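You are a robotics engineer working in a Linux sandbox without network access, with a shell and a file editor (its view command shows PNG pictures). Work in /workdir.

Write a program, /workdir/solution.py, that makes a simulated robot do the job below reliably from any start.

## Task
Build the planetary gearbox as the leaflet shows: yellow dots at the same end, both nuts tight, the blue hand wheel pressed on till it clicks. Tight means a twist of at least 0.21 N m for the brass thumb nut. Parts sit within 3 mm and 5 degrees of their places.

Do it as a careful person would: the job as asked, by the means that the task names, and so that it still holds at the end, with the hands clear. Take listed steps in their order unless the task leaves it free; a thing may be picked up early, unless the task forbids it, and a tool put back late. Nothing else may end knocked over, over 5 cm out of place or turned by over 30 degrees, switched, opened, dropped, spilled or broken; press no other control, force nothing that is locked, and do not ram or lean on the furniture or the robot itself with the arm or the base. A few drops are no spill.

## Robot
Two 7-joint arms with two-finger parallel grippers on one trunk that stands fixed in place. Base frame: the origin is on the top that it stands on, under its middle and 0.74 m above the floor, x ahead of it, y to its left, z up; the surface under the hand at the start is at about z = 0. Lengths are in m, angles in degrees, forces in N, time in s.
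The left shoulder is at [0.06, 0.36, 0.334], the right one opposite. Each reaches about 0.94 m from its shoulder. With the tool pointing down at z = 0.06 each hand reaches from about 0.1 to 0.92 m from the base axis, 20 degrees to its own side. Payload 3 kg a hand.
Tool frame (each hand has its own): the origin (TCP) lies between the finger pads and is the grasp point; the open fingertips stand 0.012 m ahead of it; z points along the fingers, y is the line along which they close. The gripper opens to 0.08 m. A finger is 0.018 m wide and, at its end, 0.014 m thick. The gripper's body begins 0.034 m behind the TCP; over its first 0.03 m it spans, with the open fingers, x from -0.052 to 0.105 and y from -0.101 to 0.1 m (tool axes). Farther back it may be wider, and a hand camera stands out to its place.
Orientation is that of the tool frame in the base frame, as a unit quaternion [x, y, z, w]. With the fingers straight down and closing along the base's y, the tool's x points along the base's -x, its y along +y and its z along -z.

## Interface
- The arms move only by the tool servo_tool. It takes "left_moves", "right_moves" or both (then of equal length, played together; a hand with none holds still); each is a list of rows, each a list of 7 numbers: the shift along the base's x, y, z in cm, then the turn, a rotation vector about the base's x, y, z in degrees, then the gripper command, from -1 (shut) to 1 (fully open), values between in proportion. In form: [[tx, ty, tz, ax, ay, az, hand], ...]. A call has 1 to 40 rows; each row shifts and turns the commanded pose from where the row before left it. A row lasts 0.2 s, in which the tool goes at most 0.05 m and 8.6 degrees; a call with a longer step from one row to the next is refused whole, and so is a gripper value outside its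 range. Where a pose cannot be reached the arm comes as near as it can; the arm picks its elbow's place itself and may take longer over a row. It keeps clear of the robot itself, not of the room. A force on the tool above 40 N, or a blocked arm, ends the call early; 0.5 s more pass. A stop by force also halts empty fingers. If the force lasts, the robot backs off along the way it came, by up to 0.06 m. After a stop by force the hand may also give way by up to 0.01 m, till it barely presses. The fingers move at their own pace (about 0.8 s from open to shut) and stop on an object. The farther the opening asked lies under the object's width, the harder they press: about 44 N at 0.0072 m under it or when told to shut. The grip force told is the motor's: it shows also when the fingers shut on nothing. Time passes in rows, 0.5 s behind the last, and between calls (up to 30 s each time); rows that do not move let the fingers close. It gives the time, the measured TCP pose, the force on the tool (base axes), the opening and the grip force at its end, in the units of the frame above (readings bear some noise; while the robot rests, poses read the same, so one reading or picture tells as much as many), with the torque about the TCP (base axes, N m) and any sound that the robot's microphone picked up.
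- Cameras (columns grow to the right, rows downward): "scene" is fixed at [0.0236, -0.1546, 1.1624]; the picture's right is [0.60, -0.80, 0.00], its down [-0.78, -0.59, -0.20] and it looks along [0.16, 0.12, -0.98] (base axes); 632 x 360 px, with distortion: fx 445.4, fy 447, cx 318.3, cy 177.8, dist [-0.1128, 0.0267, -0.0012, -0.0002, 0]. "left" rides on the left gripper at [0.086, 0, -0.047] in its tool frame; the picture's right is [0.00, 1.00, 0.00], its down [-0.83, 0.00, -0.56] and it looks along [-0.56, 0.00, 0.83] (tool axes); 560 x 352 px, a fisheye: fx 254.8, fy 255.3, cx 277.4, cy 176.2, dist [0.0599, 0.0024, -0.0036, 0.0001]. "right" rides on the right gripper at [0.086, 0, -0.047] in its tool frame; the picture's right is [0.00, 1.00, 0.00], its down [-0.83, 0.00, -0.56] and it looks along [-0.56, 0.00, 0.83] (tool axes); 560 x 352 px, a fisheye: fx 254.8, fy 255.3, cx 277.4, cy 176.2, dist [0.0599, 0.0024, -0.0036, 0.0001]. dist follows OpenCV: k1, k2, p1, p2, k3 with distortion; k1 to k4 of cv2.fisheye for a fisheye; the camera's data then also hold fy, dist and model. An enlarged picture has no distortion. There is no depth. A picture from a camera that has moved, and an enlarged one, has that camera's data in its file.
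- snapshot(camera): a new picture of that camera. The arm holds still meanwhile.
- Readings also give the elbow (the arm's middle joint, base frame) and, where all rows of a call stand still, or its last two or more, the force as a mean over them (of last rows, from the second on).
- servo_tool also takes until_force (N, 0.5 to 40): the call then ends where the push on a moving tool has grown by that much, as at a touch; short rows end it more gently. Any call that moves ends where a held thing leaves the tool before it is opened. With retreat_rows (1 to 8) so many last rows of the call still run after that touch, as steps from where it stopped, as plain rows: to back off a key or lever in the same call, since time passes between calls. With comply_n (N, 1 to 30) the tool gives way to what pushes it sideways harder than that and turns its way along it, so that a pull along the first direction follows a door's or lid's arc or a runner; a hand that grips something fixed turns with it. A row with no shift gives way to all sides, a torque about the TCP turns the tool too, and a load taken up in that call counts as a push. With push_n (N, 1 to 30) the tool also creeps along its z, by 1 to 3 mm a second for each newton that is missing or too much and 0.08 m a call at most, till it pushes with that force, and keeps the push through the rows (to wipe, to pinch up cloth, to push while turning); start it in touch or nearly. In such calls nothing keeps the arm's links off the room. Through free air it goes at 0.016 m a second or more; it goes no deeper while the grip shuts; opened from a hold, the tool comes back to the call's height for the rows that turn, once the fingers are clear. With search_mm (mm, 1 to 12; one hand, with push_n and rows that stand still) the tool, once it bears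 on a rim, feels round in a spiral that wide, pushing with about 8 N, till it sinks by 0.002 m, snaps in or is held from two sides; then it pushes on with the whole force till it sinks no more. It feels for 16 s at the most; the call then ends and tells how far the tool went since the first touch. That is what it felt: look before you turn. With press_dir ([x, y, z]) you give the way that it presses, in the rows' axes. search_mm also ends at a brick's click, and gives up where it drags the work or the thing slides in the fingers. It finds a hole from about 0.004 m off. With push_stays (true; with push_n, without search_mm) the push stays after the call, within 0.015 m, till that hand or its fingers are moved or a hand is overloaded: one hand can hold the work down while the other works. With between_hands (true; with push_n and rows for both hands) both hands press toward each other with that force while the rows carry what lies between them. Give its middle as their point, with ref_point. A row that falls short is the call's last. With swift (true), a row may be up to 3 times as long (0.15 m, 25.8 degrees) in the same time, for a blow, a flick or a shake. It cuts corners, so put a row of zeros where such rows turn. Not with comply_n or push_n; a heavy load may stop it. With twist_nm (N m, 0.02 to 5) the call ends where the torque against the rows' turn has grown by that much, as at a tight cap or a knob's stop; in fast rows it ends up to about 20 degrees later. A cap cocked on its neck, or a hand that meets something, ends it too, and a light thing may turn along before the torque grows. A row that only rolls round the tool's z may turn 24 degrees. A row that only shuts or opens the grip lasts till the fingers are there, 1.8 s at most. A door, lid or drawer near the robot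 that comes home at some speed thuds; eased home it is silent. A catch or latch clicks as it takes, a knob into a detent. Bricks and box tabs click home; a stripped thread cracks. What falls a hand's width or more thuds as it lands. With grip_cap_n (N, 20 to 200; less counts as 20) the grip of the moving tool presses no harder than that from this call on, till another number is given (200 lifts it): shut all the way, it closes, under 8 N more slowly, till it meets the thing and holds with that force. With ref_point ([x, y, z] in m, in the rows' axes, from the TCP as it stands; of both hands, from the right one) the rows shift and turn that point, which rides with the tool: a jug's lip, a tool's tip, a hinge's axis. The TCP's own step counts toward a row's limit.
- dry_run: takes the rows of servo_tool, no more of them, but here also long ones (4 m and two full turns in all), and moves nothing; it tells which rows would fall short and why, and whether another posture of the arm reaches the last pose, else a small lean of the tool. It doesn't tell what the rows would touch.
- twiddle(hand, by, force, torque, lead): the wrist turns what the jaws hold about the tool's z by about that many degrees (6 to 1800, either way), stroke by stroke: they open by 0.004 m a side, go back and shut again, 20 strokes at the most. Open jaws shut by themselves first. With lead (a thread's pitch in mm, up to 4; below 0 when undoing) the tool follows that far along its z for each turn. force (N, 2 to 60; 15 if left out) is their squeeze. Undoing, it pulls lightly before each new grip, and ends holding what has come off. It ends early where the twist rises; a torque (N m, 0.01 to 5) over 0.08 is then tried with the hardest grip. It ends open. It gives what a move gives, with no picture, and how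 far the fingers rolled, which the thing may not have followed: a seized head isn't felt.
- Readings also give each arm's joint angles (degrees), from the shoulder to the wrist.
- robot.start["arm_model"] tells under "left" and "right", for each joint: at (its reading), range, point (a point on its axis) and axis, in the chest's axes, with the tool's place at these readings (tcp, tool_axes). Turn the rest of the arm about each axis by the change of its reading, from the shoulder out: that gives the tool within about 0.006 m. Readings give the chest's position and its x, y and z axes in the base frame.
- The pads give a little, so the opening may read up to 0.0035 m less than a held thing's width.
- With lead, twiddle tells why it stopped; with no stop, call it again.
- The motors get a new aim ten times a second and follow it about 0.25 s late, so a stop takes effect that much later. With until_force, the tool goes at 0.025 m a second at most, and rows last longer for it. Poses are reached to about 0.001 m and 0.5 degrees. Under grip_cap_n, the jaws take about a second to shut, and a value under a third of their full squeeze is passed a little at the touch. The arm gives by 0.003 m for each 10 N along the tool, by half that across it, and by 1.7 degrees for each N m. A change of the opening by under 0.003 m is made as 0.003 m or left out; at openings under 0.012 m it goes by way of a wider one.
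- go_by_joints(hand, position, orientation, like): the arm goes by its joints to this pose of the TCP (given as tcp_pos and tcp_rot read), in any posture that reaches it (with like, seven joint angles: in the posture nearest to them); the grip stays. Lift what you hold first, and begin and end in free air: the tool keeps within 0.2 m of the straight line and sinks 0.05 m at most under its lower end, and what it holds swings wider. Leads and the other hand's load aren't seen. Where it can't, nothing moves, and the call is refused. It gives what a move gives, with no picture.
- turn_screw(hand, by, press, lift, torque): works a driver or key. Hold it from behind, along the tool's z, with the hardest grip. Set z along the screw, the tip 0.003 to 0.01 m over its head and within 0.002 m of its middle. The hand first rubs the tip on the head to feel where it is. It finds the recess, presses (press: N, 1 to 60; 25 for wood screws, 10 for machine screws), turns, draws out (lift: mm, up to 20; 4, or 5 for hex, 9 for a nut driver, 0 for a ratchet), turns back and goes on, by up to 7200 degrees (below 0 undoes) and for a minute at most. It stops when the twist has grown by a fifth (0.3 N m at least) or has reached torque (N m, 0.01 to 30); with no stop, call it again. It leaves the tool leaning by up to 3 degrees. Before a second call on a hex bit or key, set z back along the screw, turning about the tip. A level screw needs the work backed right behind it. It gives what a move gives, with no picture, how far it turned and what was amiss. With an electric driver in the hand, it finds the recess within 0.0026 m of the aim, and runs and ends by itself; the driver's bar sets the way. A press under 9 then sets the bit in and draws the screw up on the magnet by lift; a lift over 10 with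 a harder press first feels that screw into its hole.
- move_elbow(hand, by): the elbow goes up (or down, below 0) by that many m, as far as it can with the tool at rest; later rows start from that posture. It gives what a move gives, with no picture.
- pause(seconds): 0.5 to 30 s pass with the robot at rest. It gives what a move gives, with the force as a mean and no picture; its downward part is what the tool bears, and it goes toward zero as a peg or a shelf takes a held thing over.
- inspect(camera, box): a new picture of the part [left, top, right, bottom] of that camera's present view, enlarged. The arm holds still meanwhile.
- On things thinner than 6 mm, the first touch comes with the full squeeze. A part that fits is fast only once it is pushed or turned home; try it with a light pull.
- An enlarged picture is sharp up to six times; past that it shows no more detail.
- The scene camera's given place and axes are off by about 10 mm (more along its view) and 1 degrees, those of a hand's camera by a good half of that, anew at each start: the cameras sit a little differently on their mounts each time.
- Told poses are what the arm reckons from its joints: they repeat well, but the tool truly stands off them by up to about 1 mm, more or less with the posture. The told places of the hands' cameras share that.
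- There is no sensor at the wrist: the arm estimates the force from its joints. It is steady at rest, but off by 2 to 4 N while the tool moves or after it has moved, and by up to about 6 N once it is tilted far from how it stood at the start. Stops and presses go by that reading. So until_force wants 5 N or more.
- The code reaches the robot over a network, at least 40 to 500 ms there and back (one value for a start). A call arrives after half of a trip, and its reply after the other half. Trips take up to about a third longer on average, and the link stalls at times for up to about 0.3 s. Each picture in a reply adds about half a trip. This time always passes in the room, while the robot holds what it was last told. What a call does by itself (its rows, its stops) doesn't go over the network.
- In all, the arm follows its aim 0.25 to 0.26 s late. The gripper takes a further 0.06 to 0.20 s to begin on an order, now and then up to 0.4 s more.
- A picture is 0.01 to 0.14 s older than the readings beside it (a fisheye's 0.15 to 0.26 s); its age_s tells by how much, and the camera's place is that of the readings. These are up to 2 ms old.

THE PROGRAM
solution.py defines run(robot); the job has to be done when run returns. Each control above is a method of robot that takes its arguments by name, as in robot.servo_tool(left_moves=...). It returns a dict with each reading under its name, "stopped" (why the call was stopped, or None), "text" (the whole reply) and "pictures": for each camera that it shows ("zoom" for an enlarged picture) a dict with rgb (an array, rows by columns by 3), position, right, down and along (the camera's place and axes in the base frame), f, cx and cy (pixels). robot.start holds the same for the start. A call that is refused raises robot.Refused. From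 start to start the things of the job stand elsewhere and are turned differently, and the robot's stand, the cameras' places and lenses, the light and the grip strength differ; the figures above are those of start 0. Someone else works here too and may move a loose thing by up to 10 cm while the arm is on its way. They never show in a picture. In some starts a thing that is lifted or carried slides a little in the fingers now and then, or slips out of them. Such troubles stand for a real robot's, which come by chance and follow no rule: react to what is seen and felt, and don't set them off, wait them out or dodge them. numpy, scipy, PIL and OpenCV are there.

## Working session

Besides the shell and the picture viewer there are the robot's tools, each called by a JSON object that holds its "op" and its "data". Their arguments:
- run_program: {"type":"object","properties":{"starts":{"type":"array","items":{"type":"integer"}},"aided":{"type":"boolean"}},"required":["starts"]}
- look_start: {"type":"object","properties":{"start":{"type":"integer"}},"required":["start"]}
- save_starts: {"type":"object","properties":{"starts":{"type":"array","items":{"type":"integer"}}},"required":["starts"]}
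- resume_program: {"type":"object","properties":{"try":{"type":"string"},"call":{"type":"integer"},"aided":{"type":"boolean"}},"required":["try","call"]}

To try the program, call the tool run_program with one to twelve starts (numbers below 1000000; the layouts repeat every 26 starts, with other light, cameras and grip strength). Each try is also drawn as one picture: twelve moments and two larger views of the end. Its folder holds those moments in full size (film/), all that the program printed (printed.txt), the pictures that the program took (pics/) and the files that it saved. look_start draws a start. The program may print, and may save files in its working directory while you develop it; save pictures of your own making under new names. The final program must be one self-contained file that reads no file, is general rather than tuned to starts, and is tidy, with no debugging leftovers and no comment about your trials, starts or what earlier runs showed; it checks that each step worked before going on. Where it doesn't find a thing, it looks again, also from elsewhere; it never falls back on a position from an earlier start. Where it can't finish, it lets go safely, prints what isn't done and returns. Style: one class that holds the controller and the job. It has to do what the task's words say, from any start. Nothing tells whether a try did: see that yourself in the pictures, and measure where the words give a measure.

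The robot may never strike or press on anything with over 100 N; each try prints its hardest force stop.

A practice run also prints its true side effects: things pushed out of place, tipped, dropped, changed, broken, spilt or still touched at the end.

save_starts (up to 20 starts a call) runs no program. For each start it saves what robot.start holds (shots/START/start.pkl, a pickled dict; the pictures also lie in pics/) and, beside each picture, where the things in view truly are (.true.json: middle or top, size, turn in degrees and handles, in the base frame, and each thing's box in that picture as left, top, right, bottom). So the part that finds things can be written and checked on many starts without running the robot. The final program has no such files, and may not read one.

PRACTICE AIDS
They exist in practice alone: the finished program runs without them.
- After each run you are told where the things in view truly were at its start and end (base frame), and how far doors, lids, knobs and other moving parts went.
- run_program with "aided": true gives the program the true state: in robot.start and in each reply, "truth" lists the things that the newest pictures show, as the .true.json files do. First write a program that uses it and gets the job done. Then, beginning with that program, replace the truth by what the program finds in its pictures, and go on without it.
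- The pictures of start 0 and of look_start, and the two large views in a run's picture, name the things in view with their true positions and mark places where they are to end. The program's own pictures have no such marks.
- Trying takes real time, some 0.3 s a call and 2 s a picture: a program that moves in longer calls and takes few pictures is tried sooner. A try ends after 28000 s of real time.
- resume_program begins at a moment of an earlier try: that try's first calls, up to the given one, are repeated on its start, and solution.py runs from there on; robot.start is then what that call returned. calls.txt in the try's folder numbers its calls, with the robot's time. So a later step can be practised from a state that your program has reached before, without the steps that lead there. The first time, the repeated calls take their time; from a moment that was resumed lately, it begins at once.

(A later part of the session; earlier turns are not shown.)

```bash
cd /workdir; cat src/a_head.py src/b_motion.py
```

```text
"""Builds the planetary gearbox of the leaflet with two arms and their hand cameras.

Parts are found by fitting their edges to enlarged pictures. Before each part goes
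on, the same camera measures both the part in the fingers and the base under it.
Lengths are in m and angles in degrees, but the shapes of the parts are in mm.
"""
from types import SimpleNamespace

import cv2
import numpy as np
from scipy import ndimage
from scipy.optimize import least_squares
from scipy.spatial.distance import cdist
from scipy.spatial.transform import Rotation

MM = 0.001
HANDS = ('left', 'right')


# ---------------------------------------------------------------- geometry

def turn(axis, degrees):
    """Rotation matrices about a base axis."""
    a = np.radians(np.asarray(degrees, float))
    i, j = {'x': (1, 2), 'y': (2, 0), 'z': (0, 1)}[axis]
    m = np.tile(np.eye(3), a.shape + (1, 1))
    m[..., i, i] = m[..., j, j] = np.cos(a)
    m[..., j, i] = np.sin(a)
    m[..., i, j] = -np.sin(a)
    return m


def frame(position=(0, 0, 0), rotation=np.eye(3)):
    """Poses as 4 x 4 matrices."""
    shape = np.broadcast_shapes(np.shape(position)[:-1], np.shape(rotation)[:-2])
    pose = np.tile(np.eye(4), shape + (1, 1))
    pose[..., :3, :3], pose[..., :3, 3] = rotation, position
    return pose


def upright(position, yaw=0.0):
    return frame(position, turn('z', yaw))


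def on_table(pose):
    return upright(pose[:3, 3] * [1, 1, 0], yaw_of(pose))


def pointing_down(position, yaw=0.0, lean=0.0):
    """Tool poses; at yaw 0 the camera looks along +x, and lean turns it downward."""
    return frame(position, turn('z', yaw) @ turn('y', 180.0 + np.asarray(lean)))


def shifted(pose, by):
    return frame(pose[..., :3, 3] + by, pose[..., :3, :3])


def swung(pose, degrees, about=np.zeros(3)):
    """Poses turned about the upright through a point on their own axes."""
    return frame(carry(pose, about[None])[0], turn('z', degrees) @ pose[:3, :3]) @ frame(-about)


def raised(pose, by):
    return shifted(pose, [0, 0, by])


def nudged(pose, step):
    """A pose shifted along its own axes and turned about them (radians)."""
    return pose @ frame(step[:3], Rotation.from_rotvec(step[3:]).as_matrix())


def difference(a, b):
    """The step for nudged() that leads from pose a to pose b."""
    d = inverse(a) @ b
    return np.r_[d[:3, 3], Rotation.from_matrix(d[:3, :3]).as_rotvec()]


def inverse(pose):
    return np.linalg.inv(pose)


def transposed(m):
    return np.swapaxes(m, -1, -2)


def carry(pose, points):
    return points @ transposed(pose[..., :3, :3]) + pose[..., None, :3, 3]


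def yaw_of(pose):
    return np.degrees(np.arctan2(-pose[..., 0, 1], pose[..., 1, 1]))


def length(v):
    return np.linalg.norm(v, axis=-1)


def unit(v):
    return v / (length(v)[..., None] + 1e-12)


def heading(degrees):
    a = np.radians(degrees)
    return np.stack([np.cos(a), np.sin(a), 0 * a], -1)


def apart(a, b):
    """Level distance between two poses."""
    return length(a[..., :2, 3] - b[..., :2, 3])


def lattice(*axes):
    return np.stack(np.meshgrid(*axes, indexing='ij'), -1).reshape(-1, len(axes)).astype(float)


# ---------------------------------------------------------------- the parts

ALWAYS, NEAR, FAR = 0, 1, -1  # on which side of a part an edge shows


def circle(radius, z, at=(0, 0), side=ALWAYS, span=(0, 360), count=40):
    """Edge samples: point, tangent and side."""
    a = span[0] + (np.arange(count) + 0.5) / count * (span[1] - span[0])
    return np.c_[(heading(a) * radius + [*at, z]) * MM, heading(a + 90), np.full(count, side)]


def line(a, b, z, side=ALWAYS, count=12):
    a, b = np.array([*a, z]) * MM, np.array([*b, z]) * MM
    points = a + (np.arange(count)[:, None] + 0.5) / count * (b - a)
    return np.c_[points, np.tile([*unit(b - a), side], (count, 1))]


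def shape(edges, columns, fallen=False, **more):
    """A part: its edges, and the upright columns (x, y, radius, foot, top) that fill it."""
    columns = np.array(columns, float) * MM
    screens = columns[(columns[:, 4] - columns[:, 3] > 13 * MM) | fallen] + np.array([0, 0, -0.8, 0.5, -0.5]) * MM
    return SimpleNamespace(edges=np.concatenate(edges), columns=columns, screens=screens, fallen=fallen,
                           height=columns[:, 4].max(), radius=(length(columns[:, :2]) + columns[:, 2]).max(), **more)


def fallen_shape(drums, bores, tilts, teeth=()):
    """A round part as seen from any side: drums (radius, foot, top), and the tilts at which it comes to rest."""
    rims = [(radius - 0.2, z) for radius, *ends in drums for z in ends] + list(bores)
    widest = max([*drums, *teeth])
    return shape([circle(radius, z, count=int(4 * radius)) for radius, z in rims], [(0, 0, *drum) for drum in [*drums, *teeth]],
                 fallen=True, tilts=tilts, count=0, grip=(max(2 * widest[0], drums[-1][2]), np.mean(widest[1:])))


POSTS = ((70, 0), (-62, 0))
PINS = [tuple(27 * heading(a)[:2]) for a in (0, 120, 240)]
PLATE = ((89.8, -54.8), (89.8, 54.8), (-89.8, 54.8), (-89.8, -54.8))
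PLATE_TOP = 14
BRIDGE_EDGES = [circle(4.5, 8, (53, 0), count=20),
                circle(11.4, 7.8, POSTS[0], FAR, (-110, 110), 16), circle(11.4, 7.8, POSTS[1], FAR, (70, 290), 16),
                circle(11.4, 0.3, POSTS[0], NEAR, (-110, 110), 16), circle(11.4, 0.3, POSTS[1], NEAR, (70, 290), 16),
                *[line(a, b, z, side) for z, side in ((7.8, FAR), (0.3, NEAR)) for a, b in (
                    ((34, -9.9), (62, -9.9)), ((62, 9.9), (34, 9.9)),
                    ((-54, -9.9), (-34, -9.9)), ((-34, 9.9), (-54, 9.9)))],
                *[circle(4.2, 7, post, count=12) for post in POSTS]]
BRIDGE_COLUMNS = [(x, 0, 11.4, 0, 8) for x in (-62, -51, -40, -29, 29, 39, 49, 60, 70)]
RING_EDGES = [circle(48.3, 9.7, count=80), circle(48.3, 0.5, side=NEAR, count=80), circle(44.2, 10, count=80)]
RING_COLUMNS = [(0, 0, 48.5, 20, 24.3)]

# Redness, blueness and brightness against the table: the usual values, and how far they may stray.
TINTS = {
    'yellow': ((0.09, -0.32, -0.1), (0.08, 0.14, 0.9)),
    'brass': ((0.15, -0.3, -0.2), (0.12, 0.14, 1.3)),
    'orange': ((0.32, -0.15, -0.2), (0.15, 0.11, 0.9)),
    'red': ((0.52, -0.03, -0.6), (0.25, 0.1, 0.9)),
    'green': ((-0.28, -0.25, -0.7), (0.18, 0.16, 1.0)),
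    'blue': ((-0.22, 0.18, -0.1), (0.13, 0.12, 1.0)),
    'white': ((0, 0, 0.2), (0.05, 0.07, 0.65)),
    'grey': ((0, 0.02, -0.35), (0.06, 0.08, 0.6)),
    'steel': ((0, 0, 0.2), (0.05, 0.1, 1.2)),
    'black': ((0, 0, -1.4), (0.08, 0.12, 0.9)),
}

# mark: height, then circles (x, y, radius) by which a part is spotted on the table.
# tints: radii of rings round the mark, and their colours.
# grip: width between the pads, and height of the TCP over the part's foot.
PARTS = {
    'base': shape(
        [circle(6.1, 14, (74.5, -36), count=32), circle(4, 43.6, count=20),
         *[circle(4, 30.6, pin, count=20) for pin in PINS], *[circle(3.0, 98.8, post, count=16) for post in POSTS],
         *[line(PLATE[i - 1], PLATE[i], z, side, 30) for i in range(4) for z, side in ((12.8, FAR), (3.6, NEAR))]],
        [(0, 0, 4, 0, 45), *[(*pin, 4, 0, 32) for pin in PINS], *[(*post, 4, 0, 99) for post in POSTS],
         *[(x, y, 12, 0, 12) for x, y in lattice(np.linspace(-79, 79, 9), np.linspace(-44, 44, 5))]],
        mark=(14, (74.5, -36), (6.1,)), tints=((3, 'yellow'), (11, 'black')), count=1),
    'sun gear': shape(
        [circle(7.1, 19), circle(4.5, 18.8), circle(7.4, 10, side=NEAR), circle(9.5, 9.8)],
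        [(0, 0, 7.4, 0, 19), (0, 0, 13.5, 0, 8)],
        mark=(19, (0, 0), (7.3, 4.4)), tints=((5.9, 'yellow'),), count=1, grip=(14.8, 23.5)),
    'planet gear': shape(
        [circle(8.7, 19), circle(4.6, 18.9), circle(9, 10, side=NEAR), circle(12.3, 10)],
        [(0, 0, 9, 0, 19), (0, 0, 16.5, 0, 8)],
        mark=(19, (0, 0), (8.8, 4.4)), tints=((6.6, 'orange'),), count=6, grip=(18, 23.5)),
    'lower ring gear': shape(
        [*RING_EDGES, circle(9.5, 43.3), circle(2.8, 63.8, count=12)],
        [*RING_COLUMNS, (0, 0, 13.5, 34, 41), (0, 0, 4, 43, 64)],
        mark=(10, (0, 0), (48.3,)), tints=((46.2, 'white'),), count=1, grip=(8, 57.5)),
    'spacer sleeve': shape(
        [circle(8.8, 25), circle(5.5, 25.4), circle(4.3, 24.2), circle(8.8, 0.4, side=NEAR)],
        [(0, 0, 8.8, 0, 25.4)],
        mark=(25, (0, 0), (8.8, 4.8)), tints=((7.1, 'steel'),), count=4, grip=(17.6, 28)),
    'pin bridge': shape(
        [*BRIDGE_EDGES, circle(14, 8), *[circle(4, 25.2, pin, count=12) for pin in PINS],
         *[circle(32, z, side=side, span=(a, a + 130), count=24)
           for a in (25, 205) for z, side in ((7.8, FAR), (0.3, NEAR))]],
        [*BRIDGE_COLUMNS, (0, 0, 32, 0, 8), *[(*pin, 4, 0, 26) for pin in PINS]],
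        mark=(8, (53, 0), (4.5,)), tints=((2, 'yellow'), (7.5, 'grey')), count=1, grip=(64, 14)),
    'upper ring gear': shape(
        [*RING_EDGES, circle(6.2, 53.3), circle(12.5, 24.3)],
        [*RING_COLUMNS, (0, 0, 7.5, 24, 53.3)],
        mark=(10, (0, 0), (48.3,)), tints=((46.2, 'green'),), count=1, grip=(15, 47)),
    'bearing bridge': shape(
        [*BRIDGE_EDGES, circle(17.6, 7.5), circle(10.4, 2.7),
         *[circle(23.7, z, side=side, span=(a, a + 120), count=24)
           for a in (30, 210) for z, side in ((7.8, FAR), (0.3, NEAR))]],
        [*BRIDGE_COLUMNS, (0, 0, 23.7, 0, 2.5)],
        mark=(8, (53, 0), (4.5,)), tints=((2, 'yellow'), (7.5, 'red')), count=1, grip=(47.4, 14)),
    'ball bearing': shape(
        [circle(17.3, 10.8), circle(14.5, 11), circle(10.5, 11), circle(7.7, 10.8), circle(17.5, 0.4, side=NEAR)],
        [(0, 0, 17.5, 0, 11)],
        mark=(11, (0, 0), (17.3, 14.5, 10.5, 7.7)), tints=((16, 'steel'),), count=1, grip=(35, 18)),
    'thumb nut': shape(
        [circle(12.9, 15), circle(4.3, 15), circle(13.7, 5.3, side=NEAR)],
        [(0, 0, 14, 5, 15)],
        mark=(15, (0, 0), (13.4, 4.3)), tints=((9, 'brass'),), count=2, grip=(28, 17)),
    'hand wheel': shape(
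        [circle(19.2, 19, side=FAR, count=60), circle(19.3, 18, side=NEAR), circle(19.5, 0.5, side=NEAR, count=60)],
        [(0, 0, 20, 0, 19.5)],
        mark=(19, (0, 0), (19.4,)), tints=((12, 'blue'),), count=1, grip=(39, 17)),
}
KINDS = list(PARTS)
PARTS.update({
    'fallen sun gear': fallen_shape([(9.6, 0, 10), (7.4, 10, 19)], [(4.5, 0), (4.5, 19)], (90, 124, 180), [(13.3, 2, 8)]),
    'fallen planet gear': fallen_shape([(12.3, 0, 10), (9, 10, 19)], [(4.5, 0), (4.5, 19)], (90, 132, 180), [(16.3, 2, 8)]),
    'fallen spacer sleeve': fallen_shape([(8.8, 0, 25.4)], [(4.8, 0), (4.8, 25.4)], (90,)),
    'fallen ball bearing': fallen_shape([(17.5, 0, 11)], [(radius, z) for radius in (7.7, 10.5, 14.5) for z in (0, 11)], (90,)),
    'fallen thumb nut': fallen_shape([(8.5, 0, 5), (13.8, 5, 15)], [(4.3, 0), (4.3, 15)], (90, 180)),
    'fallen hand wheel': fallen_shape([(19.6, 0, 19)], [(7.6, 0)], (90, 180)),
})


def middle_of(part):
    return carry(part.pose, np.array([[0, 0, PARTS[part.kind].height / 2]]))[0]


# The leaflet's steps: the part, its places on the base, the height of its foot when it is home and
# when it first meets what it goes onto, and how far it may be left to slide where the hand has no room.
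STEPS = [SimpleNamespace(kind=kind, seat=upright(np.array([*place, home]) * MM),
                         entry=(entry - home) * MM, slide=slide * MM)
         for kind, places, home, entry, slide in (
             ('sun gear', [(0, 0)], 14, 45, 12),
             ('planet gear', PINS, 14, 32, 0),
             ('lower ring gear', [(0, 0)], 14, 32, 0),
             ('spacer sleeve', POSTS, 14, 99, 32),
             ('pin bridge', [(0, 0)], 39.1, 99, 0),
             ('planet gear', PINS, 47.1, 66, 0),
             ('upper ring gear', [(0, 0)], 47.1, 66, 0),
             ('spacer sleeve', POSTS, 47.1, 99, 4),
             ('bearing bridge', [(0, 0)], 72.2, 101, 0),
             ('ball bearing', [(0, 0)], 74.9, 101, 0),
             ('thumb nut', POSTS, 79.9, 99, 0),
             ('hand wheel', [(0, 0)], 86.6, 101, 0))
         for place in places]
OVER_TABLE, OVER_POSTS = 0.08, 0.125  # heights of a part's foot from which it is lowered
PITCH, THREAD = 1.25 * MM, 8 * MM  # of the posts' thread: its pitch, and how far a nut runs down it
FREE_END = {'thumb nut': THREAD + 2.5 * MM, 'hand wheel': 10 * MM}  # heights at which these stop sliding
GIVE = 0.3 * MM  # how far the arm gives for each N
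TIGHT = 0.22  # N m
TOOTH = {'planet gear': 360 / 15, 'lower ring gear': 360 / 42, 'upper ring gear': 360 / 42}
FOOT_ROOM = 0.1  # radius of the room that the robot keeps clear round the foot of each arm
LEANS = (0, 15, -15, 30, -30, 45, 55)  # of the tool, in the order in which they are tried
DETOUR = 6.0  # what it costs to set a part down on its way, against the strain of awkward grips


# ---------------------------------------------------------------- the robot

JOINT_AXES = 'zyzyzyz'
CAMERA_TURN = np.array([[0, -0.8273, -0.5617], [1, 0, 0], [0, -0.5617, 0.8273]])
PARKED = np.array([0, -40, 0, 100, 0, 80, -30.0])

# Balls that cover an arm: link (7 is the tool), centre in that link's frame, radius.
ARM_BALLS = np.array([
    *[(0, 0, y, 0, 0.06) for y in (-0.075, 0, 0.075)], (1, 0, 0, 0.11, 0.062), (1, 0, 0, 0.17, 0.06),
    (1, 0, 0, 0.23, 0.06), (2, 0.03, 0, -0.03, 0.06), *[(3, 0, y, 0, 0.056) for y in (-0.06, 0, 0.06)],
    (3, -0.06, 0, 0.06, 0.06), (3, -0.0825, 0, 0.12, 0.06), (4, 0, 0, -0.19, 0.06),
    *[(4, 0, y, z, r) for s in (-1, 1)
      for y, z, r in ((0.05 * s, -0.15, 0.04), (0.075 * s, -0.08, 0.035), (0.08 * s, 0, 0.05))],
    (5, 0, 0, 0, 0.055), (5, -0.088, 0, -0.01, 0.046), (5, -0.088, 0, 0.04, 0.046),
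    (7, 0, 0, -0.125, 0.046), (7, 0, 0, -0.09, 0.036),
    *[(7, 0, y, z, 0.032) for y in (-0.072, -0.04, 0.04, 0.072) for z in (-0.085, -0.125)]])
ARM_LINKS = ARM_BALLS[:, 0].astype(int)

# Points on the gripper's body, its side box and its camera, and on one finger with the jaws shut.
BODY_POINTS = MM * np.concatenate([
    lattice(np.linspace(-16, 16, 6), np.linspace(-98, 98, 32), [-35]),
    lattice([-21, 21], np.linspace(-101, 101, 26), [-44, -60]),
    lattice([-10, 0, 10], [-102, 102], [-44, -60]),
    lattice(np.linspace(-52, -28, 5), np.linspace(-16, 16, 6), [-46]), lattice([-52], [-16, 0, 16], [-62, -82]),
    [(x, y, z) for y in np.linspace(-13, 13, 5)
     for x, z in ((69, -62), (74, -58), (80, -55), (85, -51), (91, -47), (98, -52), (105, -57), (105, -68), (84, -82))],
    [(x, 0, -95 + x / 2.4) for x in range(30, 70, 7)]])
FINGER_POINTS = MM * np.concatenate([
    lattice(np.linspace(-9, 9, 5), np.linspace(0, 14, 4), [12]), lattice([-9, 0, 9], [0, 7, 14], [-5]),
    lattice([-10, 0, 10], [20], [-16]), lattice([-10, 0, 10], [12, 26], [-27])])

# Balls that cover the mast, and the foot of an arm (from the ground under its shoulder).
MAST_BALLS = np.array([(0, 0, 0.01, 0.055), (0, 0, 0.04, 0.053), (-0.05, 0, 0.95, 0.13),
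                       *[(x, y, 0.105, 0.018) for x in np.linspace(-0.07, 0.058, 7) for y in (-0.015, 0.015)],
                       *[(-0.02 * z, 0, z, 0.026) for z in np.arange(0.13, 0.85, 0.03)]])
< truncated lines 313-454 >
...--------- clearance

    @staticmethod
    def other(hand):
        return HANDS[1 - HANDS.index(hand)]

    @staticmethod
    def hand_points(opening):
        finger = FINGER_POINTS + [0, opening / 2, 0]
        return np.concatenate([BODY_POINTS, finger, finger * [1, -1, 1]])

    @staticmethod
    def columns_of(kind, pose):
        """The upright columns that hold a part at a pose."""
        columns, slant = PARTS[kind].columns, length(pose[:2, 2])
        half = (columns[:, 4] - columns[:, 3]) / 2
        middles = carry(pose, np.c_[columns[:, :2], columns[:, 3] + half])
        rise = half * abs(pose[2, 2]) + columns[:, 2] * slant
        return np.c_[middles[:, :2], np.hypot(columns[:, 2], half * slant), middles[:, 2] - rise, middles[:, 2] + rise]

    def columns(self, without=None):
        """The columns of all known parts."""
        things = [(part.kind, part.pose) for part in self.loose if part is not without]
        if self.base is not None:
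            things += [('base', self.base)] + [(kind, self.base @ seat) for kind, seat in self.fitted]
        return np.concatenate([np.empty((0, 5))] + [self.columns_of(*thing) for thing in things])

    def ball_centres(self, poses):
        links = poses[:, ARM_LINKS]
        return np.einsum('nkij,kj->nki', links[..., :3, :3], ARM_BALLS[:, 1:4]) + links[..., :3, 3]

    def robot_balls(self, hand, other_joints=None):
        """Balls that cover what this hand's arm must keep off: mast, feet and the other arm."""
        other = self.other(hand)
        poses = self.link_poses(other, self.joints(other) if other_joints is None else other_joints)
        gripper = carry(poses[0, 7], np.array([[0, -0.06, -0.03], [0, 0, -0.03], [0, 0.06, -0.03], [0.07, 0, -0.06]]))
        feet = [FOOT_BALLS + [*self.arms[side].shoulder[:2], 0, 0] for side in HANDS]
        return np.concatenate([MAST_BALLS, np.c_[self.ball_centres(poses)[0], ARM_BALLS[:, 4]],
                               np.c_[gripper, np.full(4, 0.055)], *feet])

    @staticmethod
    def ball_gap(points, radii, balls):
        """Least gap between balls and each row of points."""
        flat = points.reshape(-1, 3)
        reach = balls[:, 3:] + np.max(radii) + 0.06
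        balls = balls[((balls[:, :3] > flat.min(0) - reach) & (balls[:, :3] < flat.max(0) + reach)).all(1)]
        if not len(balls):
            return np.full(len(points), 0.06)
        return ((cdist(flat, balls[:, :3]) - balls[:, 3]).min(1).reshape(points.shape[:2]) - radii).min(1)

    @staticmethod
    def column_gap(points, radii, columns):
        """Least gap between columns, taken as reaching down to the table, and each row of points."""
        flat = points.reshape(-1, 3)
        reach = np.max(radii) + 0.06
        low, high = flat.min(0) - reach, flat.max(0) + reach
        columns = columns[((columns[:, :2] + columns[:, 2:3] > low[:2]) & (columns[:, :2] - columns[:, 2:3] < high[:2])).all(1)
                          & (columns[:, 4] > low[2])]
        if not len(columns):
            return np.full(len(points), 0.06)
        beside, above = cdist(flat[:, :2], columns[:, :2]) - columns[:, 2], flat[:, 2:] - columns[:, 4]
        gap = np.where((beside > 0) & (above > 0), np.hypot(beside, above), np.maximum(beside, above))
        return (gap.min(1).reshape(points.shape[:2]) - radii).min(1)

    def foot_gap(self, points, radii):
        """Least gap between each row of points and the room that the robot keeps round the feet of its arms."""
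        return self.column_gap(points, radii, np.array([[*arm.shoulder[:2], self.foot_room, 0, 0.155]
                                                        for arm in self.arms.values()]))

    def robot_gap(self, hand, points, radii, other_joints=None):
        """Least gap between each row of points and the rest of the robot, less the room that it keeps round itself."""
        balls = self.robot_balls(hand, other_joints)
        balls[len(MAST_BALLS):, 3] += 0.01
        return np.minimum(self.ball_gap(points, radii, balls), self.foot_gap(points, radii))

    def room_gap(self, points, radii):
        """Least gap between the walls or the clutter on the table and each row of points."""
        x, y, z = np.moveaxis(points, -1, 0)
        gap = np.minimum(np.minimum(self.wall_x - x, x + 0.45), y - self.wall_y)
        if self.clutter is None:
            near = np.minimum(z - 0.12, np.maximum((z - LEAFLET_SLOPE * (x - 0.485)) / 2, z - 0.3))
        else:
            cells = (points.reshape(-1, 3) - [*MAP_CORNER, 0]).T / (2 * MAP_CELL)
            near = ndimage.map_coordinates(self.clutter, cells, order=1, mode='nearest').reshape(z.shape)
            near += np.maximum(np.maximum(z - 0.4, -x), 0)
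        return (np.minimum(gap, near) - radii).min(1)

    def hand_gap(self, hand, poses, opening, columns, other_joints=None):
        """Gaps of the gripper at some poses: to the parts, and to the room and the robot."""
        points = carry(poses, self.hand_points(opening))
        table = points[:, :len(BODY_POINTS), 2].min(1)
        robot = self.robot_gap(hand, points, 0, other_joints)
        return np.minimum(self.column_gap(points, 0, columns), table), np.minimum(self.room_gap(points, 0), robot)

    def arm_gap(self, hand, joints, other_joints=None):
        """Gap of the arm's links to the room, the parts and the rest of the robot."""
        centres, radii = self.ball_centres(self.link_poses(hand, joints)), ARM_BALLS[:, 4]
        moving, outer, inner = ARM_LINKS > 1, ARM_LINKS > 3, ARM_LINKS < 2
        own = length(centres[:, outer, None] - centres[:, None, inner]) - radii[outer, None] - radii[inner]
        return np.min([self.room_gap(centres[:, moving], radii[moving]), own.min((1, 2)) - 0.018,
                       self.robot_gap(hand, centres[:, moving], radii[moving], other_joints),
                       self.column_gap(centres[:, outer], radii[outer], self.columns()) + 0.02,
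                       (centres[..., 2] - radii).min(1) - 0.02], 0)

    def travel_gap(self, hand, joints):
        """Gap of the whole arm and its load in free air."""
        arm = self.arms[hand]
        tools = self.link_poses(hand, joints)[:, 7]
        points = self.hand_points(arm.opening)[::3]
        if arm.load:
            columns = PARTS[arm.load.kind].columns
            rim = columns[:, None, :3] * [1, 1, 0] + columns[:, None, 2:3] * heading(np.arange(0, 360, 30))
            points = np.r_[points, carry(arm.load.pose, rim.reshape(-1, 3))]
        points = carry(tools, points)
        return np.min([self.arm_gap(hand, joints), self.room_gap(points, 0), points[..., 2].min(1) - 0.05,
                       self.robot_gap(hand, points, 0),
                       self.column_gap(points, 0, self.columns())], 0)

    # ------------------------------------------------------------ planning

    def posture(self, hand, poses, other_joints=None):
        """The best (cost, joints) at the first pose from which the arm can follow the others, or None."""
        first = trail = cost = None
        for pose in poses:
            joints = self.solutions(hand, pose)
            joints = joints[self.usable(hand, joints)]
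            if len(joints):
                gap = self.arm_gap(hand, joints, other_joints)
                joints, gap = joints[gap > 0.008], gap[gap > 0.008]
            if not len(joints):
                return None
            strain = (np.clip(1 - self.limit_room(hand, joints) / 20, 0, 1) ** 2
                      + 2 * np.clip(1 - gap / 0.04, 0, 1) ** 2 + np.clip(1 - joints[:, 3] / 70, 0, 1)
                      + 3 * np.clip(1 - self.agility(hand, joints) / 0.1, 0, 1) ** 2 + 4 * (np.abs(joints[:, 4]) > 110))
            if first is None:
                first, trail = joints, joints
                cost = (strain + length(joints[:, [0, 2, 4]] * [0.3, 1, 1]) / 150
                        + length(joints - self.joints(hand)) / 500)
                continue
            steps = cdist(trail, joints)
            nearest, fits = steps.argmin(1), steps.min(1) < 40
            if not fits.any():
                return None
            first, trail, cost = first[fits], joints[nearest][fits], (cost + strain[nearest] / len(poses))[fits]
        return cost.min(), first[cost.argmin()]

    def way_is_free(self, hand, a, b):
        count = int(np.abs(b - a).max() / 2.5) + 3
        gap = self.travel_gap(hand, np.linspace(a, b, count))
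        tips = self.link_poses(hand, np.linspace(a, b, count))[:, 7, :3, 3]
        straight = length(np.cross(tips - tips[0], unit(tips[-1] - tips[0]))).max() < 0.17
        wanted = np.minimum(0.02, np.minimum(gap[0] + 0.15 * length(tips - tips[0]),
                                             gap[-1] + 0.15 * length(tips - tips[-1])) - 0.004)
        return (gap > wanted).all() and straight and tips[:, 2].min() > tips[[0, -1], 2].min() - 0.04

    def route(self, hand, goal, direct=True):
        """Postures that lead to the goal through free air, or None."""
        start = self.joints(hand)
        if direct and self.way_is_free(hand, start, goal):
            return [goal]
        from_start, to_goal = [[start]], [[goal]]
        for attempt in range(160):
            spread = min(attempt / 60, 1.0)
            ends = [side[self.random.integers(len(side))][-1] for side in (from_start, to_goal)]
            share = 0.5 + spread * self.random.uniform(-0.5, 0.5)
            via = ends[0] + share * (ends[1] - ends[0]) + spread * self.random.normal(0, 20, 7) * (attempt % 2)
            if not attempt % 2:
                tips = self.link_poses(hand, [*ends, via])[:, 7]
                place = tips[0, :3, 3] + share * (tips[1, :3, 3] - tips[0, :3, 3]) + spread * self.random.normal(0, 0.08, 3)
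                place[2] = tips[:2, 2, 3].min() + 0.02 + 0.3 * spread * self.random.random()
                options = self.solutions(hand, frame(place, tips[2, :3, :3]))
                if not len(options):
                    continue
                via = options[length(options - via).argmin()]
            if self.limit_room(hand, via) < 3 or not self.usable(hand, via)[0] or self.travel_gap(hand, via)[0] < 0.02:
                continue
            links = []
            for side in (from_start, to_goal):
                nearest = sorted(side, key=lambda way: length(way[-1] - via) + 60 * len(way))[:2]
                way = next((way for way in nearest if self.way_is_free(hand, way[-1], via)), None)
                if way:
                    links.append(way + [via])
                    side.append(links[-1])
            if len(links) == 2:
                return links[0][1:] + links[1][-2::-1]
        return None

    # ------------------------------------------------------------ moving

    def take_reply(self, hand, reply):
        """Keeps a move's readings, and tells why it was stopped, if it was."""
        self.now = reply
        if reply['stopped']:
            self.arms[hand].aim = self.tool(hand)
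        return reply['stopped']

    def go_by_route(self, hand, goal):
        """Takes the arm by its joints to a posture, and tells whether it got there."""
        for attempt in range(3):
            route = self.route(hand, goal, direct=attempt == 0)
            if route is None:
                break
            try:
                for joints in route:
                    pose = self.link_poses(hand, joints)[0, 7]
                    reply = self.robot.go_by_joints(
                        hand=hand, position=pose[:3, 3].tolist(), like=joints.tolist(),
                        orientation=Rotation.from_matrix(pose[:3, :3]).as_quat().tolist())
                    self.arms[hand].aim = pose
                    if self.take_reply(hand, reply):
                        self.refused.append((hand, joints))
                        return False
                return True
            except self.robot.Refused:
                self.refused.append((hand, joints))
        return False

    def travel(self, hand, goal):
        """Takes the arm through free air to a posture, and tells whether it got there.

        Close to the foot of an arm, the last of the way goes straight down.
        """
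        if np.abs(goal - self.joints(hand)).max() < 0.5:
            return True
        pose, points = self.link_poses(hand, goal)[0, 7], self.hand_points(0.08)
        above, rise = goal, 0.0
        while self.foot_gap(carry(raised(pose, rise)[None], points), 0)[0] < 0.012:
            rise += 0.02
            above = self.follow(hand, above, raised(pose, rise))
        there = self.limit_room(hand, above) > 1 and self.go_by_route(hand, above)
        if there and rise:
            there = self.can_reach(hand, pose) and not self.move(hand, pose, 0.1, rest=1)
        if not there:
            self.refused.append((hand, goal))
        return there

    def can_reach(self, hand, pose):
        """Asks the robot whether the tool can go straight to a pose; if not, keeps farther from a foot near it."""
        if 'fall short' not in self.robot.dry_run(**{hand + '_moves': self.rows(hand, pose, 0.1)})['text']:
            return True
        self.refused.append((hand, self.joints(hand)))
        gap = self.foot_gap(carry(pose[None], self.hand_points(self.arms[hand].opening)), 0)[0]
        self.note('cannot reach', gap * 1000, self.foot_room * 1000)
        if gap + self.foot_room < FOOT_ROOM + 0.009:
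            self.foot_room += max(gap - MM, MM)
        return False

    def start_afresh(self):
        """Forgets which postures did not work."""
        self.refused, self.foot_room = [], FOOT_ROOM

    def rows(self, hand, pose, speed=0.15):
        """Rows that take the commanded pose straight to another."""
        arm = self.arms[hand]
        shift = pose[:3, 3] - arm.aim[:3, 3]
        twist = Rotation.from_matrix(pose[:3, :3] @ arm.aim[:3, :3].T).as_rotvec(degrees=True)
        count = int(np.clip(np.ceil(max(length(shift) / (0.2 * speed), length(twist) / 8)), 1, 36))
        return [[*(100 * shift / count).tolist(), *(twist / count).tolist(), arm.opening / 0.04 - 1]] * count

    def still(self, hand, count):
        return [[0] * 6 + [self.arms[hand].opening / 0.04 - 1]] * count

    def servo(self, hand, rows, **options):
        """Plays rows, and tells why they were stopped, if they were."""
        arm = self.arms[hand]
        for row in rows:
            arm.aim = frame(arm.aim[:3, 3] + np.array(row[:3]) / 100,
                            Rotation.from_rotvec(row[3:6], degrees=True).as_matrix() @ arm.aim[:3, :3])
        return self.take_reply(hand, self.robot.servo_tool(**{hand + '_moves': rows}, **options))

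    def move(self, hand, pose, speed=0.15, rest=0, **options):
        return self.servo(hand, self.rows(hand, pose, speed) + self.still(hand, rest), **options)

    def park(self, hand):
        return np.abs(self.joints(hand) - PARKED).max() < 8 or self.travel(hand, PARKED)
```

```bash
cd /workdir; sed -n 310,330p src/a_head.py; sed -n 1,130p src/b_motion.py
```

```text
MAST_BALLS = np.array([(0, 0, 0.01, 0.055), (0, 0, 0.04, 0.053), (-0.05, 0, 0.95, 0.13),
                       *[(x, y, 0.105, 0.018) for x in np.linspace(-0.07, 0.058, 7) for y in (-0.015, 0.015)],
                       *[(-0.02 * z, 0, z, 0.026) for z in np.arange(0.13, 0.85, 0.03)]])
FOOT_BALLS = np.array([(0, 0, 0, 0.075), (0, 0, 0.04, 0.068), *[(0, 0, z, 0.059) for z in (0.08, 0.12, 0.16, 0.2, 0.24, 0.28)],
                       *[(x, y, 0.02, 0.055) for x in (-0.05, -0.1) for y in (-0.04, 0.04)], (-0.06, 0, 0.08, 0.06)])

# The map of the table top: corner, cell size and number of cells along x and y.
MAP_CORNER, MAP_CELL, MAP_SHAPE = np.array([0.0, -1.0]), 0.0025, (296, 680)
MAP_POINTS = lattice(*[MAP_CORNER[i] + MAP_CELL * np.arange(MAP_SHAPE[i]) for i in (0, 1)], [0]).reshape(*MAP_SHAPE, 3)
MAP_X, MAP_Y = MAP_POINTS[..., 0], MAP_POINTS[..., 1]
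MAP_MIDDLE = (np.abs(MAP_X - 0.27) < 0.17) & (np.abs(MAP_Y + 0.08) < 0.36)
LEAFLET_SLOPE = np.tan(np.radians(60))

# Where each hand first looks at the table.
SURVEY = {'left': [(0.17, 0.3), (0.46, 0.3), (0.46, 0.03), (0.17, 0.03)],
          'right': [(0.17, -0.24), (0.46, -0.24), (0.46, -0.5), (0.15, -0.52), (0.42, -0.74)]}


Stuck = RuntimeError


class GearboxBuilder:
    """The controller of both arms, and the job."""

    def __init__(self, robot):
        self.robot = robot
        self.now = robot.start
        self.random = np.random.default_rng(0)
        self.arms = {hand: self.arm_of(hand) for hand in HANDS}
        self.loose = []      # parts seen on the table
        self.fitted = []     # (kind, pose on the base) of what is built
        self.base = None
        self.seen, self.bare = np.zeros((2, *MAP_SHAPE), bool)
        self.clutter = None  # distances to whatever is neither table nor a part
        self.views = []      # the wide views of the table
        self.last_seen = []  # where a part went missing
        self.refused = []    # (hand, posture) that did not work for the present step
        self.foot_room = FOOT_ROOM
        self.known_seats = {}
        self.regrips = 0     # how often the present step's part was gripped anew after it slid
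        self.wall_x, self.wall_y = 0.70, -0.52

    def note(self, *words):
        pass

    # ------------------------------------------------------------ kinematics

    def arm_of(self, hand):
        """Link lengths, camera and state of one arm."""
        model = self.now['arm_model'][hand]
        points = np.array(model['point'] + [model['tcp']]) + self.now['chest position']
        axes, signs, links = np.eye(3), [], []
        for i, name in enumerate(JOINT_AXES):
            signs.append(np.sign(axes[:, 'xyz'.index(name)] @ model['axis'][i]))
            axes = axes @ turn(name, signs[i] * model['at'][i])
            links.append(axes.T @ (points[i + 1] - points[i]))
        lens = self.now['pictures'][hand]
        offset = (lens['position'] - self.now[hand + '_tcp_pos']) @ self.camera_axes(lens) @ CAMERA_TURN.T
        return SimpleNamespace(
            shoulder=points[0], signs=np.array(signs), links=np.array(links), limits=np.array(model['range']),
            tool=axes.T @ np.array(model['tool_axes']).T, lens=lens, told_mount=frame(offset, CAMERA_TURN),
            mount=frame(offset, CAMERA_TURN), aim=self.tool(hand), opening=0.08, load=None, pivot=np.zeros(3))

    def tool(self, hand):
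        return frame(self.now[hand + '_tcp_pos'], Rotation.from_quat(self.now[hand + '_tcp_rot']).as_matrix())

    def joints(self, hand):
        return np.array(self.now[hand + '_joint angles'])

    def link_poses(self, hand, joints):
        """Poses of the seven links and the tool, for rows of joint angles."""
        arm = self.arms[hand]
        angles = np.atleast_2d(joints) * arm.signs
        axes, point, poses = np.eye(3), arm.shoulder, []
        for i, name in enumerate(JOINT_AXES):
            axes = axes @ turn(name, angles[:, i])
            poses.append(frame(point, axes))
            point = point + axes @ arm.links[i]
        return np.stack(poses + [frame(point, axes @ arm.tool)], 1)

    def solutions(self, hand, pose):
        """All postures that reach a tool pose, for a fine sweep of the last joint."""
        arm = self.arms[hand]
        upper, fore = arm.links[1] + arm.links[2], arm.links[3] + arm.links[4]
        roll = np.arange(*arm.limits[6], 2.0) * arm.signs[6]
        flange = pose[:3, :3] @ arm.tool.T
        wrist = flange @ turn('z', -roll)
        span = pose[:3, 3] - flange @ arm.links[6] - wrist @ arm.links[5] - arm.shoulder
        a, b = length(upper), length(fore)
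        with np.errstate(invalid='ignore', divide='ignore'):
            elbow = np.degrees(np.arccos((length(span) ** 2 - a * a - b * b) / (2 * a * b))
                               + np.arctan2(upper[0], upper[2]) - np.arctan2(fore[0], fore[2]))
            bend = turn('y', elbow)
            own, span, pin = unit(upper + bend @ fore), unit(span), wrist[:, :, 1]
            along, slant = (bend[:, :, 2] * own).sum(1), (pin * span).sum(1)
            across = pin - slant[:, None] * span
            swing = np.arccos(-along * slant / (np.sqrt(1 - along ** 2) * length(across)))[:, None]
            own_side, across, found = unit(bend[:, :, 2] - along[:, None] * own), unit(across), []
            for way in (1, -1):
                side = np.cos(swing) * across + way * np.sin(swing) * np.cross(span, across)
                top = (np.stack([span, side, np.cross(span, side)], 2)
                       @ np.stack([own, own_side, np.cross(own, own_side)], 1))
                rest = transposed(top @ bend) @ wrist
                for flip in (1, -1):
                    found.append(np.c_[np.degrees(np.c_[
                        np.arctan2(flip * top[:, 1, 2], flip * top[:, 0, 2]), flip * np.arccos(top[:, 2, 2]),
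                        np.arctan2(flip * top[:, 2, 1], -flip * top[:, 2, 0]), np.radians(elbow),
                        np.arctan2(-rest[:, 0, 1], rest[:, 1, 1]), np.arctan2(-rest[:, 2, 0], rest[:, 2, 2])]), roll])
            middle = arm.limits.mean(1)
            joints = (np.concatenate(found) * arm.signs - middle + 180) % 360 - 180 + middle
            return joints[self.limit_room(hand, joints) > 1.5]

    def limit_room(self, hand, joints):
        limits = self.arms[hand].limits
        return np.minimum(joints - limits[:, 0], limits[:, 1] - joints).min(-1)

    def rates(self, hand, joints):
        """How the tool shifts and turns (0.3 m to the radian) with each joint, for rows of joint angles."""
        poses = self.link_poses(hand, joints)
        axes = np.stack([poses[:, i, :3, 'xyz'.index(name)] for i, name in enumerate(JOINT_AXES)], 1)
        return np.concatenate([np.cross(axes, poses[:, 7:, :3, 3] - poses[:, :7, :3, 3]), 0.3 * axes], 2)

    def agility(self, hand, joints):
        """How far postures are from one in which the tool cannot move some way."""
        rates = self.rates(hand, joints)
        return np.sqrt(np.abs(np.linalg.eigvalsh(transposed(rates) @ rates)[:, 0]))

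    def follow(self, hand, joints, pose):
        """The posture near another that reaches a pose close by; the last joint takes what it can."""
        ease = np.array([1, 1, 1, 1, 1, 1, 10]) * self.arms[hand].signs
        for _ in range(3):
            tool = self.link_poses(hand, joints)[0, 7]
            miss = np.r_[(pose - tool)[:3, 3], 0.3 * tool[:3, :3] @ difference(tool, pose)[3:]]
            joints = joints + np.abs(ease) * np.degrees(np.linalg.pinv(self.rates(hand, joints)[0].T * ease) @ miss)
        return joints

    def usable(self, hand, joints):
        """Which postures are sound and unlike those that were refused."""
        joints = np.atleast_2d(joints)
        good = (joints[:, 5] < 140) & (joints[:, 3] > 32) & (self.agility(hand, joints) > 0.05)
        for side, bad in self.refused:
            good &= (side != hand) | (length(joints - bad) > 25)
        return good

    # ------------------------------------------------------------ clearance

    @staticmethod
```

```bash
cd /workdir; cat src/c_vision.py
```

```text
    # ------------------------------------------------------------ pictures

    @staticmethod
    def camera_axes(picture):
        return np.c_[picture['right'], picture['down'], picture['along']]

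    def pixels(self, hand, tool, points):
        """Where points lie in the whole (fisheye) picture of a hand's camera."""
        lens = self.arms[hand].lens
        seen = carry(inverse(tool @ self.arms[hand].mount), points)
        off = np.arctan2(length(seen[..., :2]), seen[..., 2])
        off = off * np.polyval([*lens['dist'][3::-1], 1], np.minimum(off, 1.4) ** 2)
        return off[..., None] * unit(seen[..., :2]) * [lens['f'], lens['fy']] + [lens['cx'], lens['cy']]

    def look(self, hand, centre, radius):
        """An enlarged picture of a ball of space."""
        arm, tool = self.arms[hand], self.tool(hand)
        size = np.array(arm.lens['rgb'].shape[1::-1])
        middle = self.pixels(hand, tool, np.array([centre]))[0]
        half = np.clip(arm.lens['f'] * np.arctan2(radius, length((tool @ arm.mount)[:3, 3] - centre)), 40, 150)
        middle = np.clip(middle, [half + 30, half], size - [half + 30, half])
        reply = self.robot.inspect(camera=hand, box=[int(v) for v in (*(middle - half), *(middle + half))])
        picture = reply['pictures']['zoom']
        tool = frame(self.tool(hand)[:3, 3], self.camera_axes(picture) @ CAMERA_TURN.T)
        return SimpleNamespace(hand=hand, tool=tool, rgb=picture['rgb'].astype(np.float32), f=picture['f'],
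                               centre=np.array([picture['cx'], picture['cy']]), opening=self.now[hand + '_width'],
                               joints={side: self.joints(side) for side in HANDS}, slopes={})

    def camera(self, view):
        return view.tool @ self.arms[view.hand].mount

    def project(self, view, points):
        seen = carry(inverse(self.camera(view)), points)
        return view.f * seen[..., :2] / np.maximum(seen[..., 2:], 0.01) + view.centre

    def on_level(self, view, pixels, z):
        """The points at height z that pixels show."""
        camera = self.camera(view)
        rays = (pixels - view.centre) / view.f @ camera[:3, :2].T + camera[:3, 2]
        return camera[:3, 3] + rays * (z - camera[2, 3]) / np.minimum(rays[..., 2:], -0.05)

    def scale(self, view, point):
        """Pixels to the metre at a point."""
        return view.f / max(carry(inverse(self.camera(view)), point[None])[0, 2], 0.02)

    @staticmethod
    def sample(image, pixels, outside=0.0):
        pixels = pixels.astype(np.float32)
        return cv2.remap(image, pixels[..., 0], pixels[..., 1], cv2.INTER_LINEAR, borderValue=[outside] * 4)

    @staticmethod
    def slopes(image, blur):
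        """Edge directions as doubled angles, of length one at a clear edge and zero on plain ground."""
        smooth = cv2.GaussianBlur(image, (0, 0), blur)
        u, v = cv2.Sobel(smooth, -1, 1, 0), cv2.Sobel(smooth, -1, 0, 1)
        uu, vv, uv = (u * u).sum(2), (v * v).sum(2), (u * v).sum(2)
        floor = 8 * np.nanmedian((uu + vv)[::3, ::3]) + 20
        return np.nan_to_num(np.dstack([uu - vv, 2 * uv]) / (uu + vv + floor)[..., None])

    def from_above(self, view, z, corner, cell, cells):
        """The picture laid onto the level z, with x along its rows; NaN where it shows nothing."""
        grid = lattice(corner[0] + cell * np.arange(cells[0]), corner[1] + cell * np.arange(cells[1]), [z])
        middle = self.on_level(view, np.array(view.rgb.shape[1::-1]) / 2, z)
        smooth = cv2.GaussianBlur(view.rgb, (0, 0), max(0.4 * cell * self.scale(view, middle), 0.3))
        return self.sample(smooth, self.project(view, grid).reshape(*cells, 2), np.nan)

    # ------------------------------------------------------------ fitting shapes

    @staticmethod
    def in_sight(points, eye, columns):
        """Which points an eye sees past some upright columns."""
        rays, free = eye - points, np.ones(len(points), bool)
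        for x, y, radius, foot, top in columns:
            enter, leave = np.sort(np.clip(([[foot], [top]] - points[:, 2]) / rays[:, 2], 0, 1), 0)
            away = [x, y] - points[:, :2]
            nearest = np.clip((away * rays[:, :2]).sum(1) / (length(rays[:, :2]) ** 2 + 1e-12), enter, leave)
            free &= (leave <= enter) | (length(away - nearest[:, None] * rays[:, :2]) > radius)
        return free

    def visible_edges(self, view, kind, pose, blockers=()):
        """The edge samples of a part that this view can show."""
        part, eye = PARTS[kind], self.camera(view)[:3, 3]
        edges, own_eye = part.edges, carry(inverse(pose), eye[None])[0]
        if part.fallen:
            aside = unit(np.cross(own_eye, [0, 0, 1]))
            edges = np.r_[edges, [[*(way * radius * aside[:2]), z, 0, 0, 1, ALWAYS] for way in (-1, 1)
                                  for _, _, radius, foot, top in part.columns for z in np.arange(foot + MM, top - MM, MM)]]
        facing = (np.cross(edges[:, 3:6], [0, 0, 1]) * (own_eye - edges[:, :3])).sum(1)
        points = carry(pose, edges[:, :3])
        pixels = self.project(view, points)
        tips = carry(view.tool, np.array([[0, s * (view.opening / 2 + y), z] for s in (-1, 1)
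                                          for y, z in ((0.009, 0.003), (0.016, -0.015))]))
        fingers = np.c_[tips[:, :2], np.full(4, 0.0105), tips[:, 2] - 0.01, tips[:, 2] + 0.01]
        return edges[(edges[:, 6] * facing >= 0) & ((pixels > 4) & (pixels < np.array(view.rgb.shape[1::-1]) - 5)).all(1)
                     & self.in_sight(edges[:, :3], own_eye, part.screens)
                     & self.in_sight(points, eye, np.concatenate([fingers, *blockers]))]

    def outline(self, view, edges, pose):
        """Pixels and normals of edge samples."""
        pixels = self.project(view, carry(pose, edges[:, :3]))
        along = unit(self.project(view, carry(pose, edges[:, :3] + 1e-4 * edges[:, 3:6])) - pixels)
        return pixels, along[:, ::-1] * [1, -1]

    def slopes_of(self, view, blur):
        """The edge directions of a view, kept for later searches."""
        blur = max(round(4 * blur) / 4, 1.0)
        if blur not in view.slopes:
            view.slopes[blur] = self.slopes(view.rgb, blur)
        return view.slopes[blur]

    def search(self, views, kind, guesses, reach, grain, blockers=()):
        """Slides each guess on its level by up to reach; gives the pose whose edges fit the views best, and its score."""
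        best, count = SimpleNamespace(kind=kind, pose=guesses[0], score=-1.0), int(reach / grain)
        scales = [self.scale(view, carry(guesses[0], PARTS[kind].edges[:, :3]).mean(0)) for view in views]
        steps = grain * scales[0] * lattice(*[np.arange(-count, count + 1)] * 2)
        for guess in guesses:
            shown = [self.visible_edges(view, kind, guess, blockers) for view in views]
            if max(map(len, shown)) < 12:
                continue
            middle = carry(guess, np.concatenate(shown)[:, :3]).mean(0, keepdims=True)
            places, scores = self.on_level(views[0], self.project(views[0], middle) + steps, middle[0, 2]), 0
            for view, scale, edges in [each for each in zip(views, scales, shown) if len(each[2])]:
                pixels, normals = self.outline(view, edges, guess)
                doubled = np.c_[normals[:, 0] ** 2 - normals[:, 1] ** 2, 2 * normals.prod(1)]
                shifts = self.project(view, places) - self.project(view, middle)
                scores += (self.sample(self.slopes_of(view, grain * scale), shifts[:, None] + pixels) * doubled).sum((1, 2))
            scores /= sum(len(edges) + 20 for edges in shown)
            if scores.max() > best.score:
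                best.pose, best.score = shifted(guess, places[scores.argmax()] - middle[0]), scores.max()
        return best

    def edge_offsets(self, view, pixels, normals, width):
        """How far along each normal the nearest clear edge lies, and how clear it is."""
        steps = np.arange(-width - 1.5, width + 1.6, 0.5)
        points = pixels[:, None] + steps[:, None] * normals[:, None]
        along = normals[:, None, ::-1] * [1, -1]
        profile = np.mean([self.sample(view.rgb, points + k * along) for k in (-3, -1.5, 0, 1.5, 3)], 0)
        slope, steps = length(profile[:, 3:] - profile[:, :-3]), (steps[3:] + steps[:-3]) / 2
        peaks = (slope[:, 1:-1] >= slope[:, :-2]) & (slope[:, 1:-1] > slope[:, 2:])
        best = (peaks * slope[:, 1:-1] * np.exp(-(steps[1:-1] / width) ** 2)).argmax(1)
        rows = np.arange(len(pixels))
        before, peak, after = (slope[rows, best + k] for k in range(3))
        offsets = steps[best + 1] + np.clip(0.25 * (before - after) / np.minimum(before - 2 * peak + after, -1e-6), -0.5, 0.5)
        noise = np.median(length(view.rgb[::4, 2::4][:, :-1] - view.rgb[::4, ::4][:, :-1])) * 0.45 + 0.5
        return offsets, np.clip(peak / noise / 3 - 0.5, 0, 1) * peaks[rows, best]

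    def refine(self, view, kind, pose, spread, prior=None, blockers=(), width=1.5 * MM):
        """Fits a pose to the picture's edges.

        spread tells how far (m and degrees, on the part's axes) it may lie from the prior.
        Gives the pose, the share of the edges that were found and the weight matrix of the fit.
        """
        prior = pose if prior is None else prior
        stiffness = np.diag(1 / np.r_[spread[:3], np.radians(spread[3:])] ** 2)
        fit = SimpleNamespace(kind=kind, pose=pose, support=0.0, weight=np.zeros((6, 6)))
        scale = self.scale(view, carry(pose, PARTS[kind].edges[:, :3]).mean(0))
        fine = max(1.5, 0.3 * MM * scale)
        for reach in np.geomspace(max(width * scale, fine), fine, 5):
            edges = self.visible_edges(view, kind, fit.pose, blockers)
            if len(edges) < 12:
                return fit
            pixels, normals = self.outline(view, edges, fit.pose)
            offsets, clear = self.edge_offsets(view, pixels, normals, reach)
            slopes = np.stack([((self.project(view, carry(nudged(fit.pose, step), edges[:, :3])) - pixels)
                                * normals).sum(1) / 1e-5 for step in 1e-5 * np.eye(6)], 1)
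            step, strayed = np.zeros(6), difference(prior, fit.pose)
            for _ in range(4):
                misses = (offsets - slopes @ step) / (reach / 2)
                weights = clear / (1 + misses ** 2) ** 2 / reach ** 2
                fit.weight = slopes.T @ (weights[:, None] * slopes)
                step = np.linalg.solve(fit.weight + stiffness, slopes.T @ (weights * offsets) - stiffness @ strayed)
            fit.pose = nudged(fit.pose, step)
            fit.support = np.mean(clear * (np.abs(misses) < 1.8))
        return fit
```

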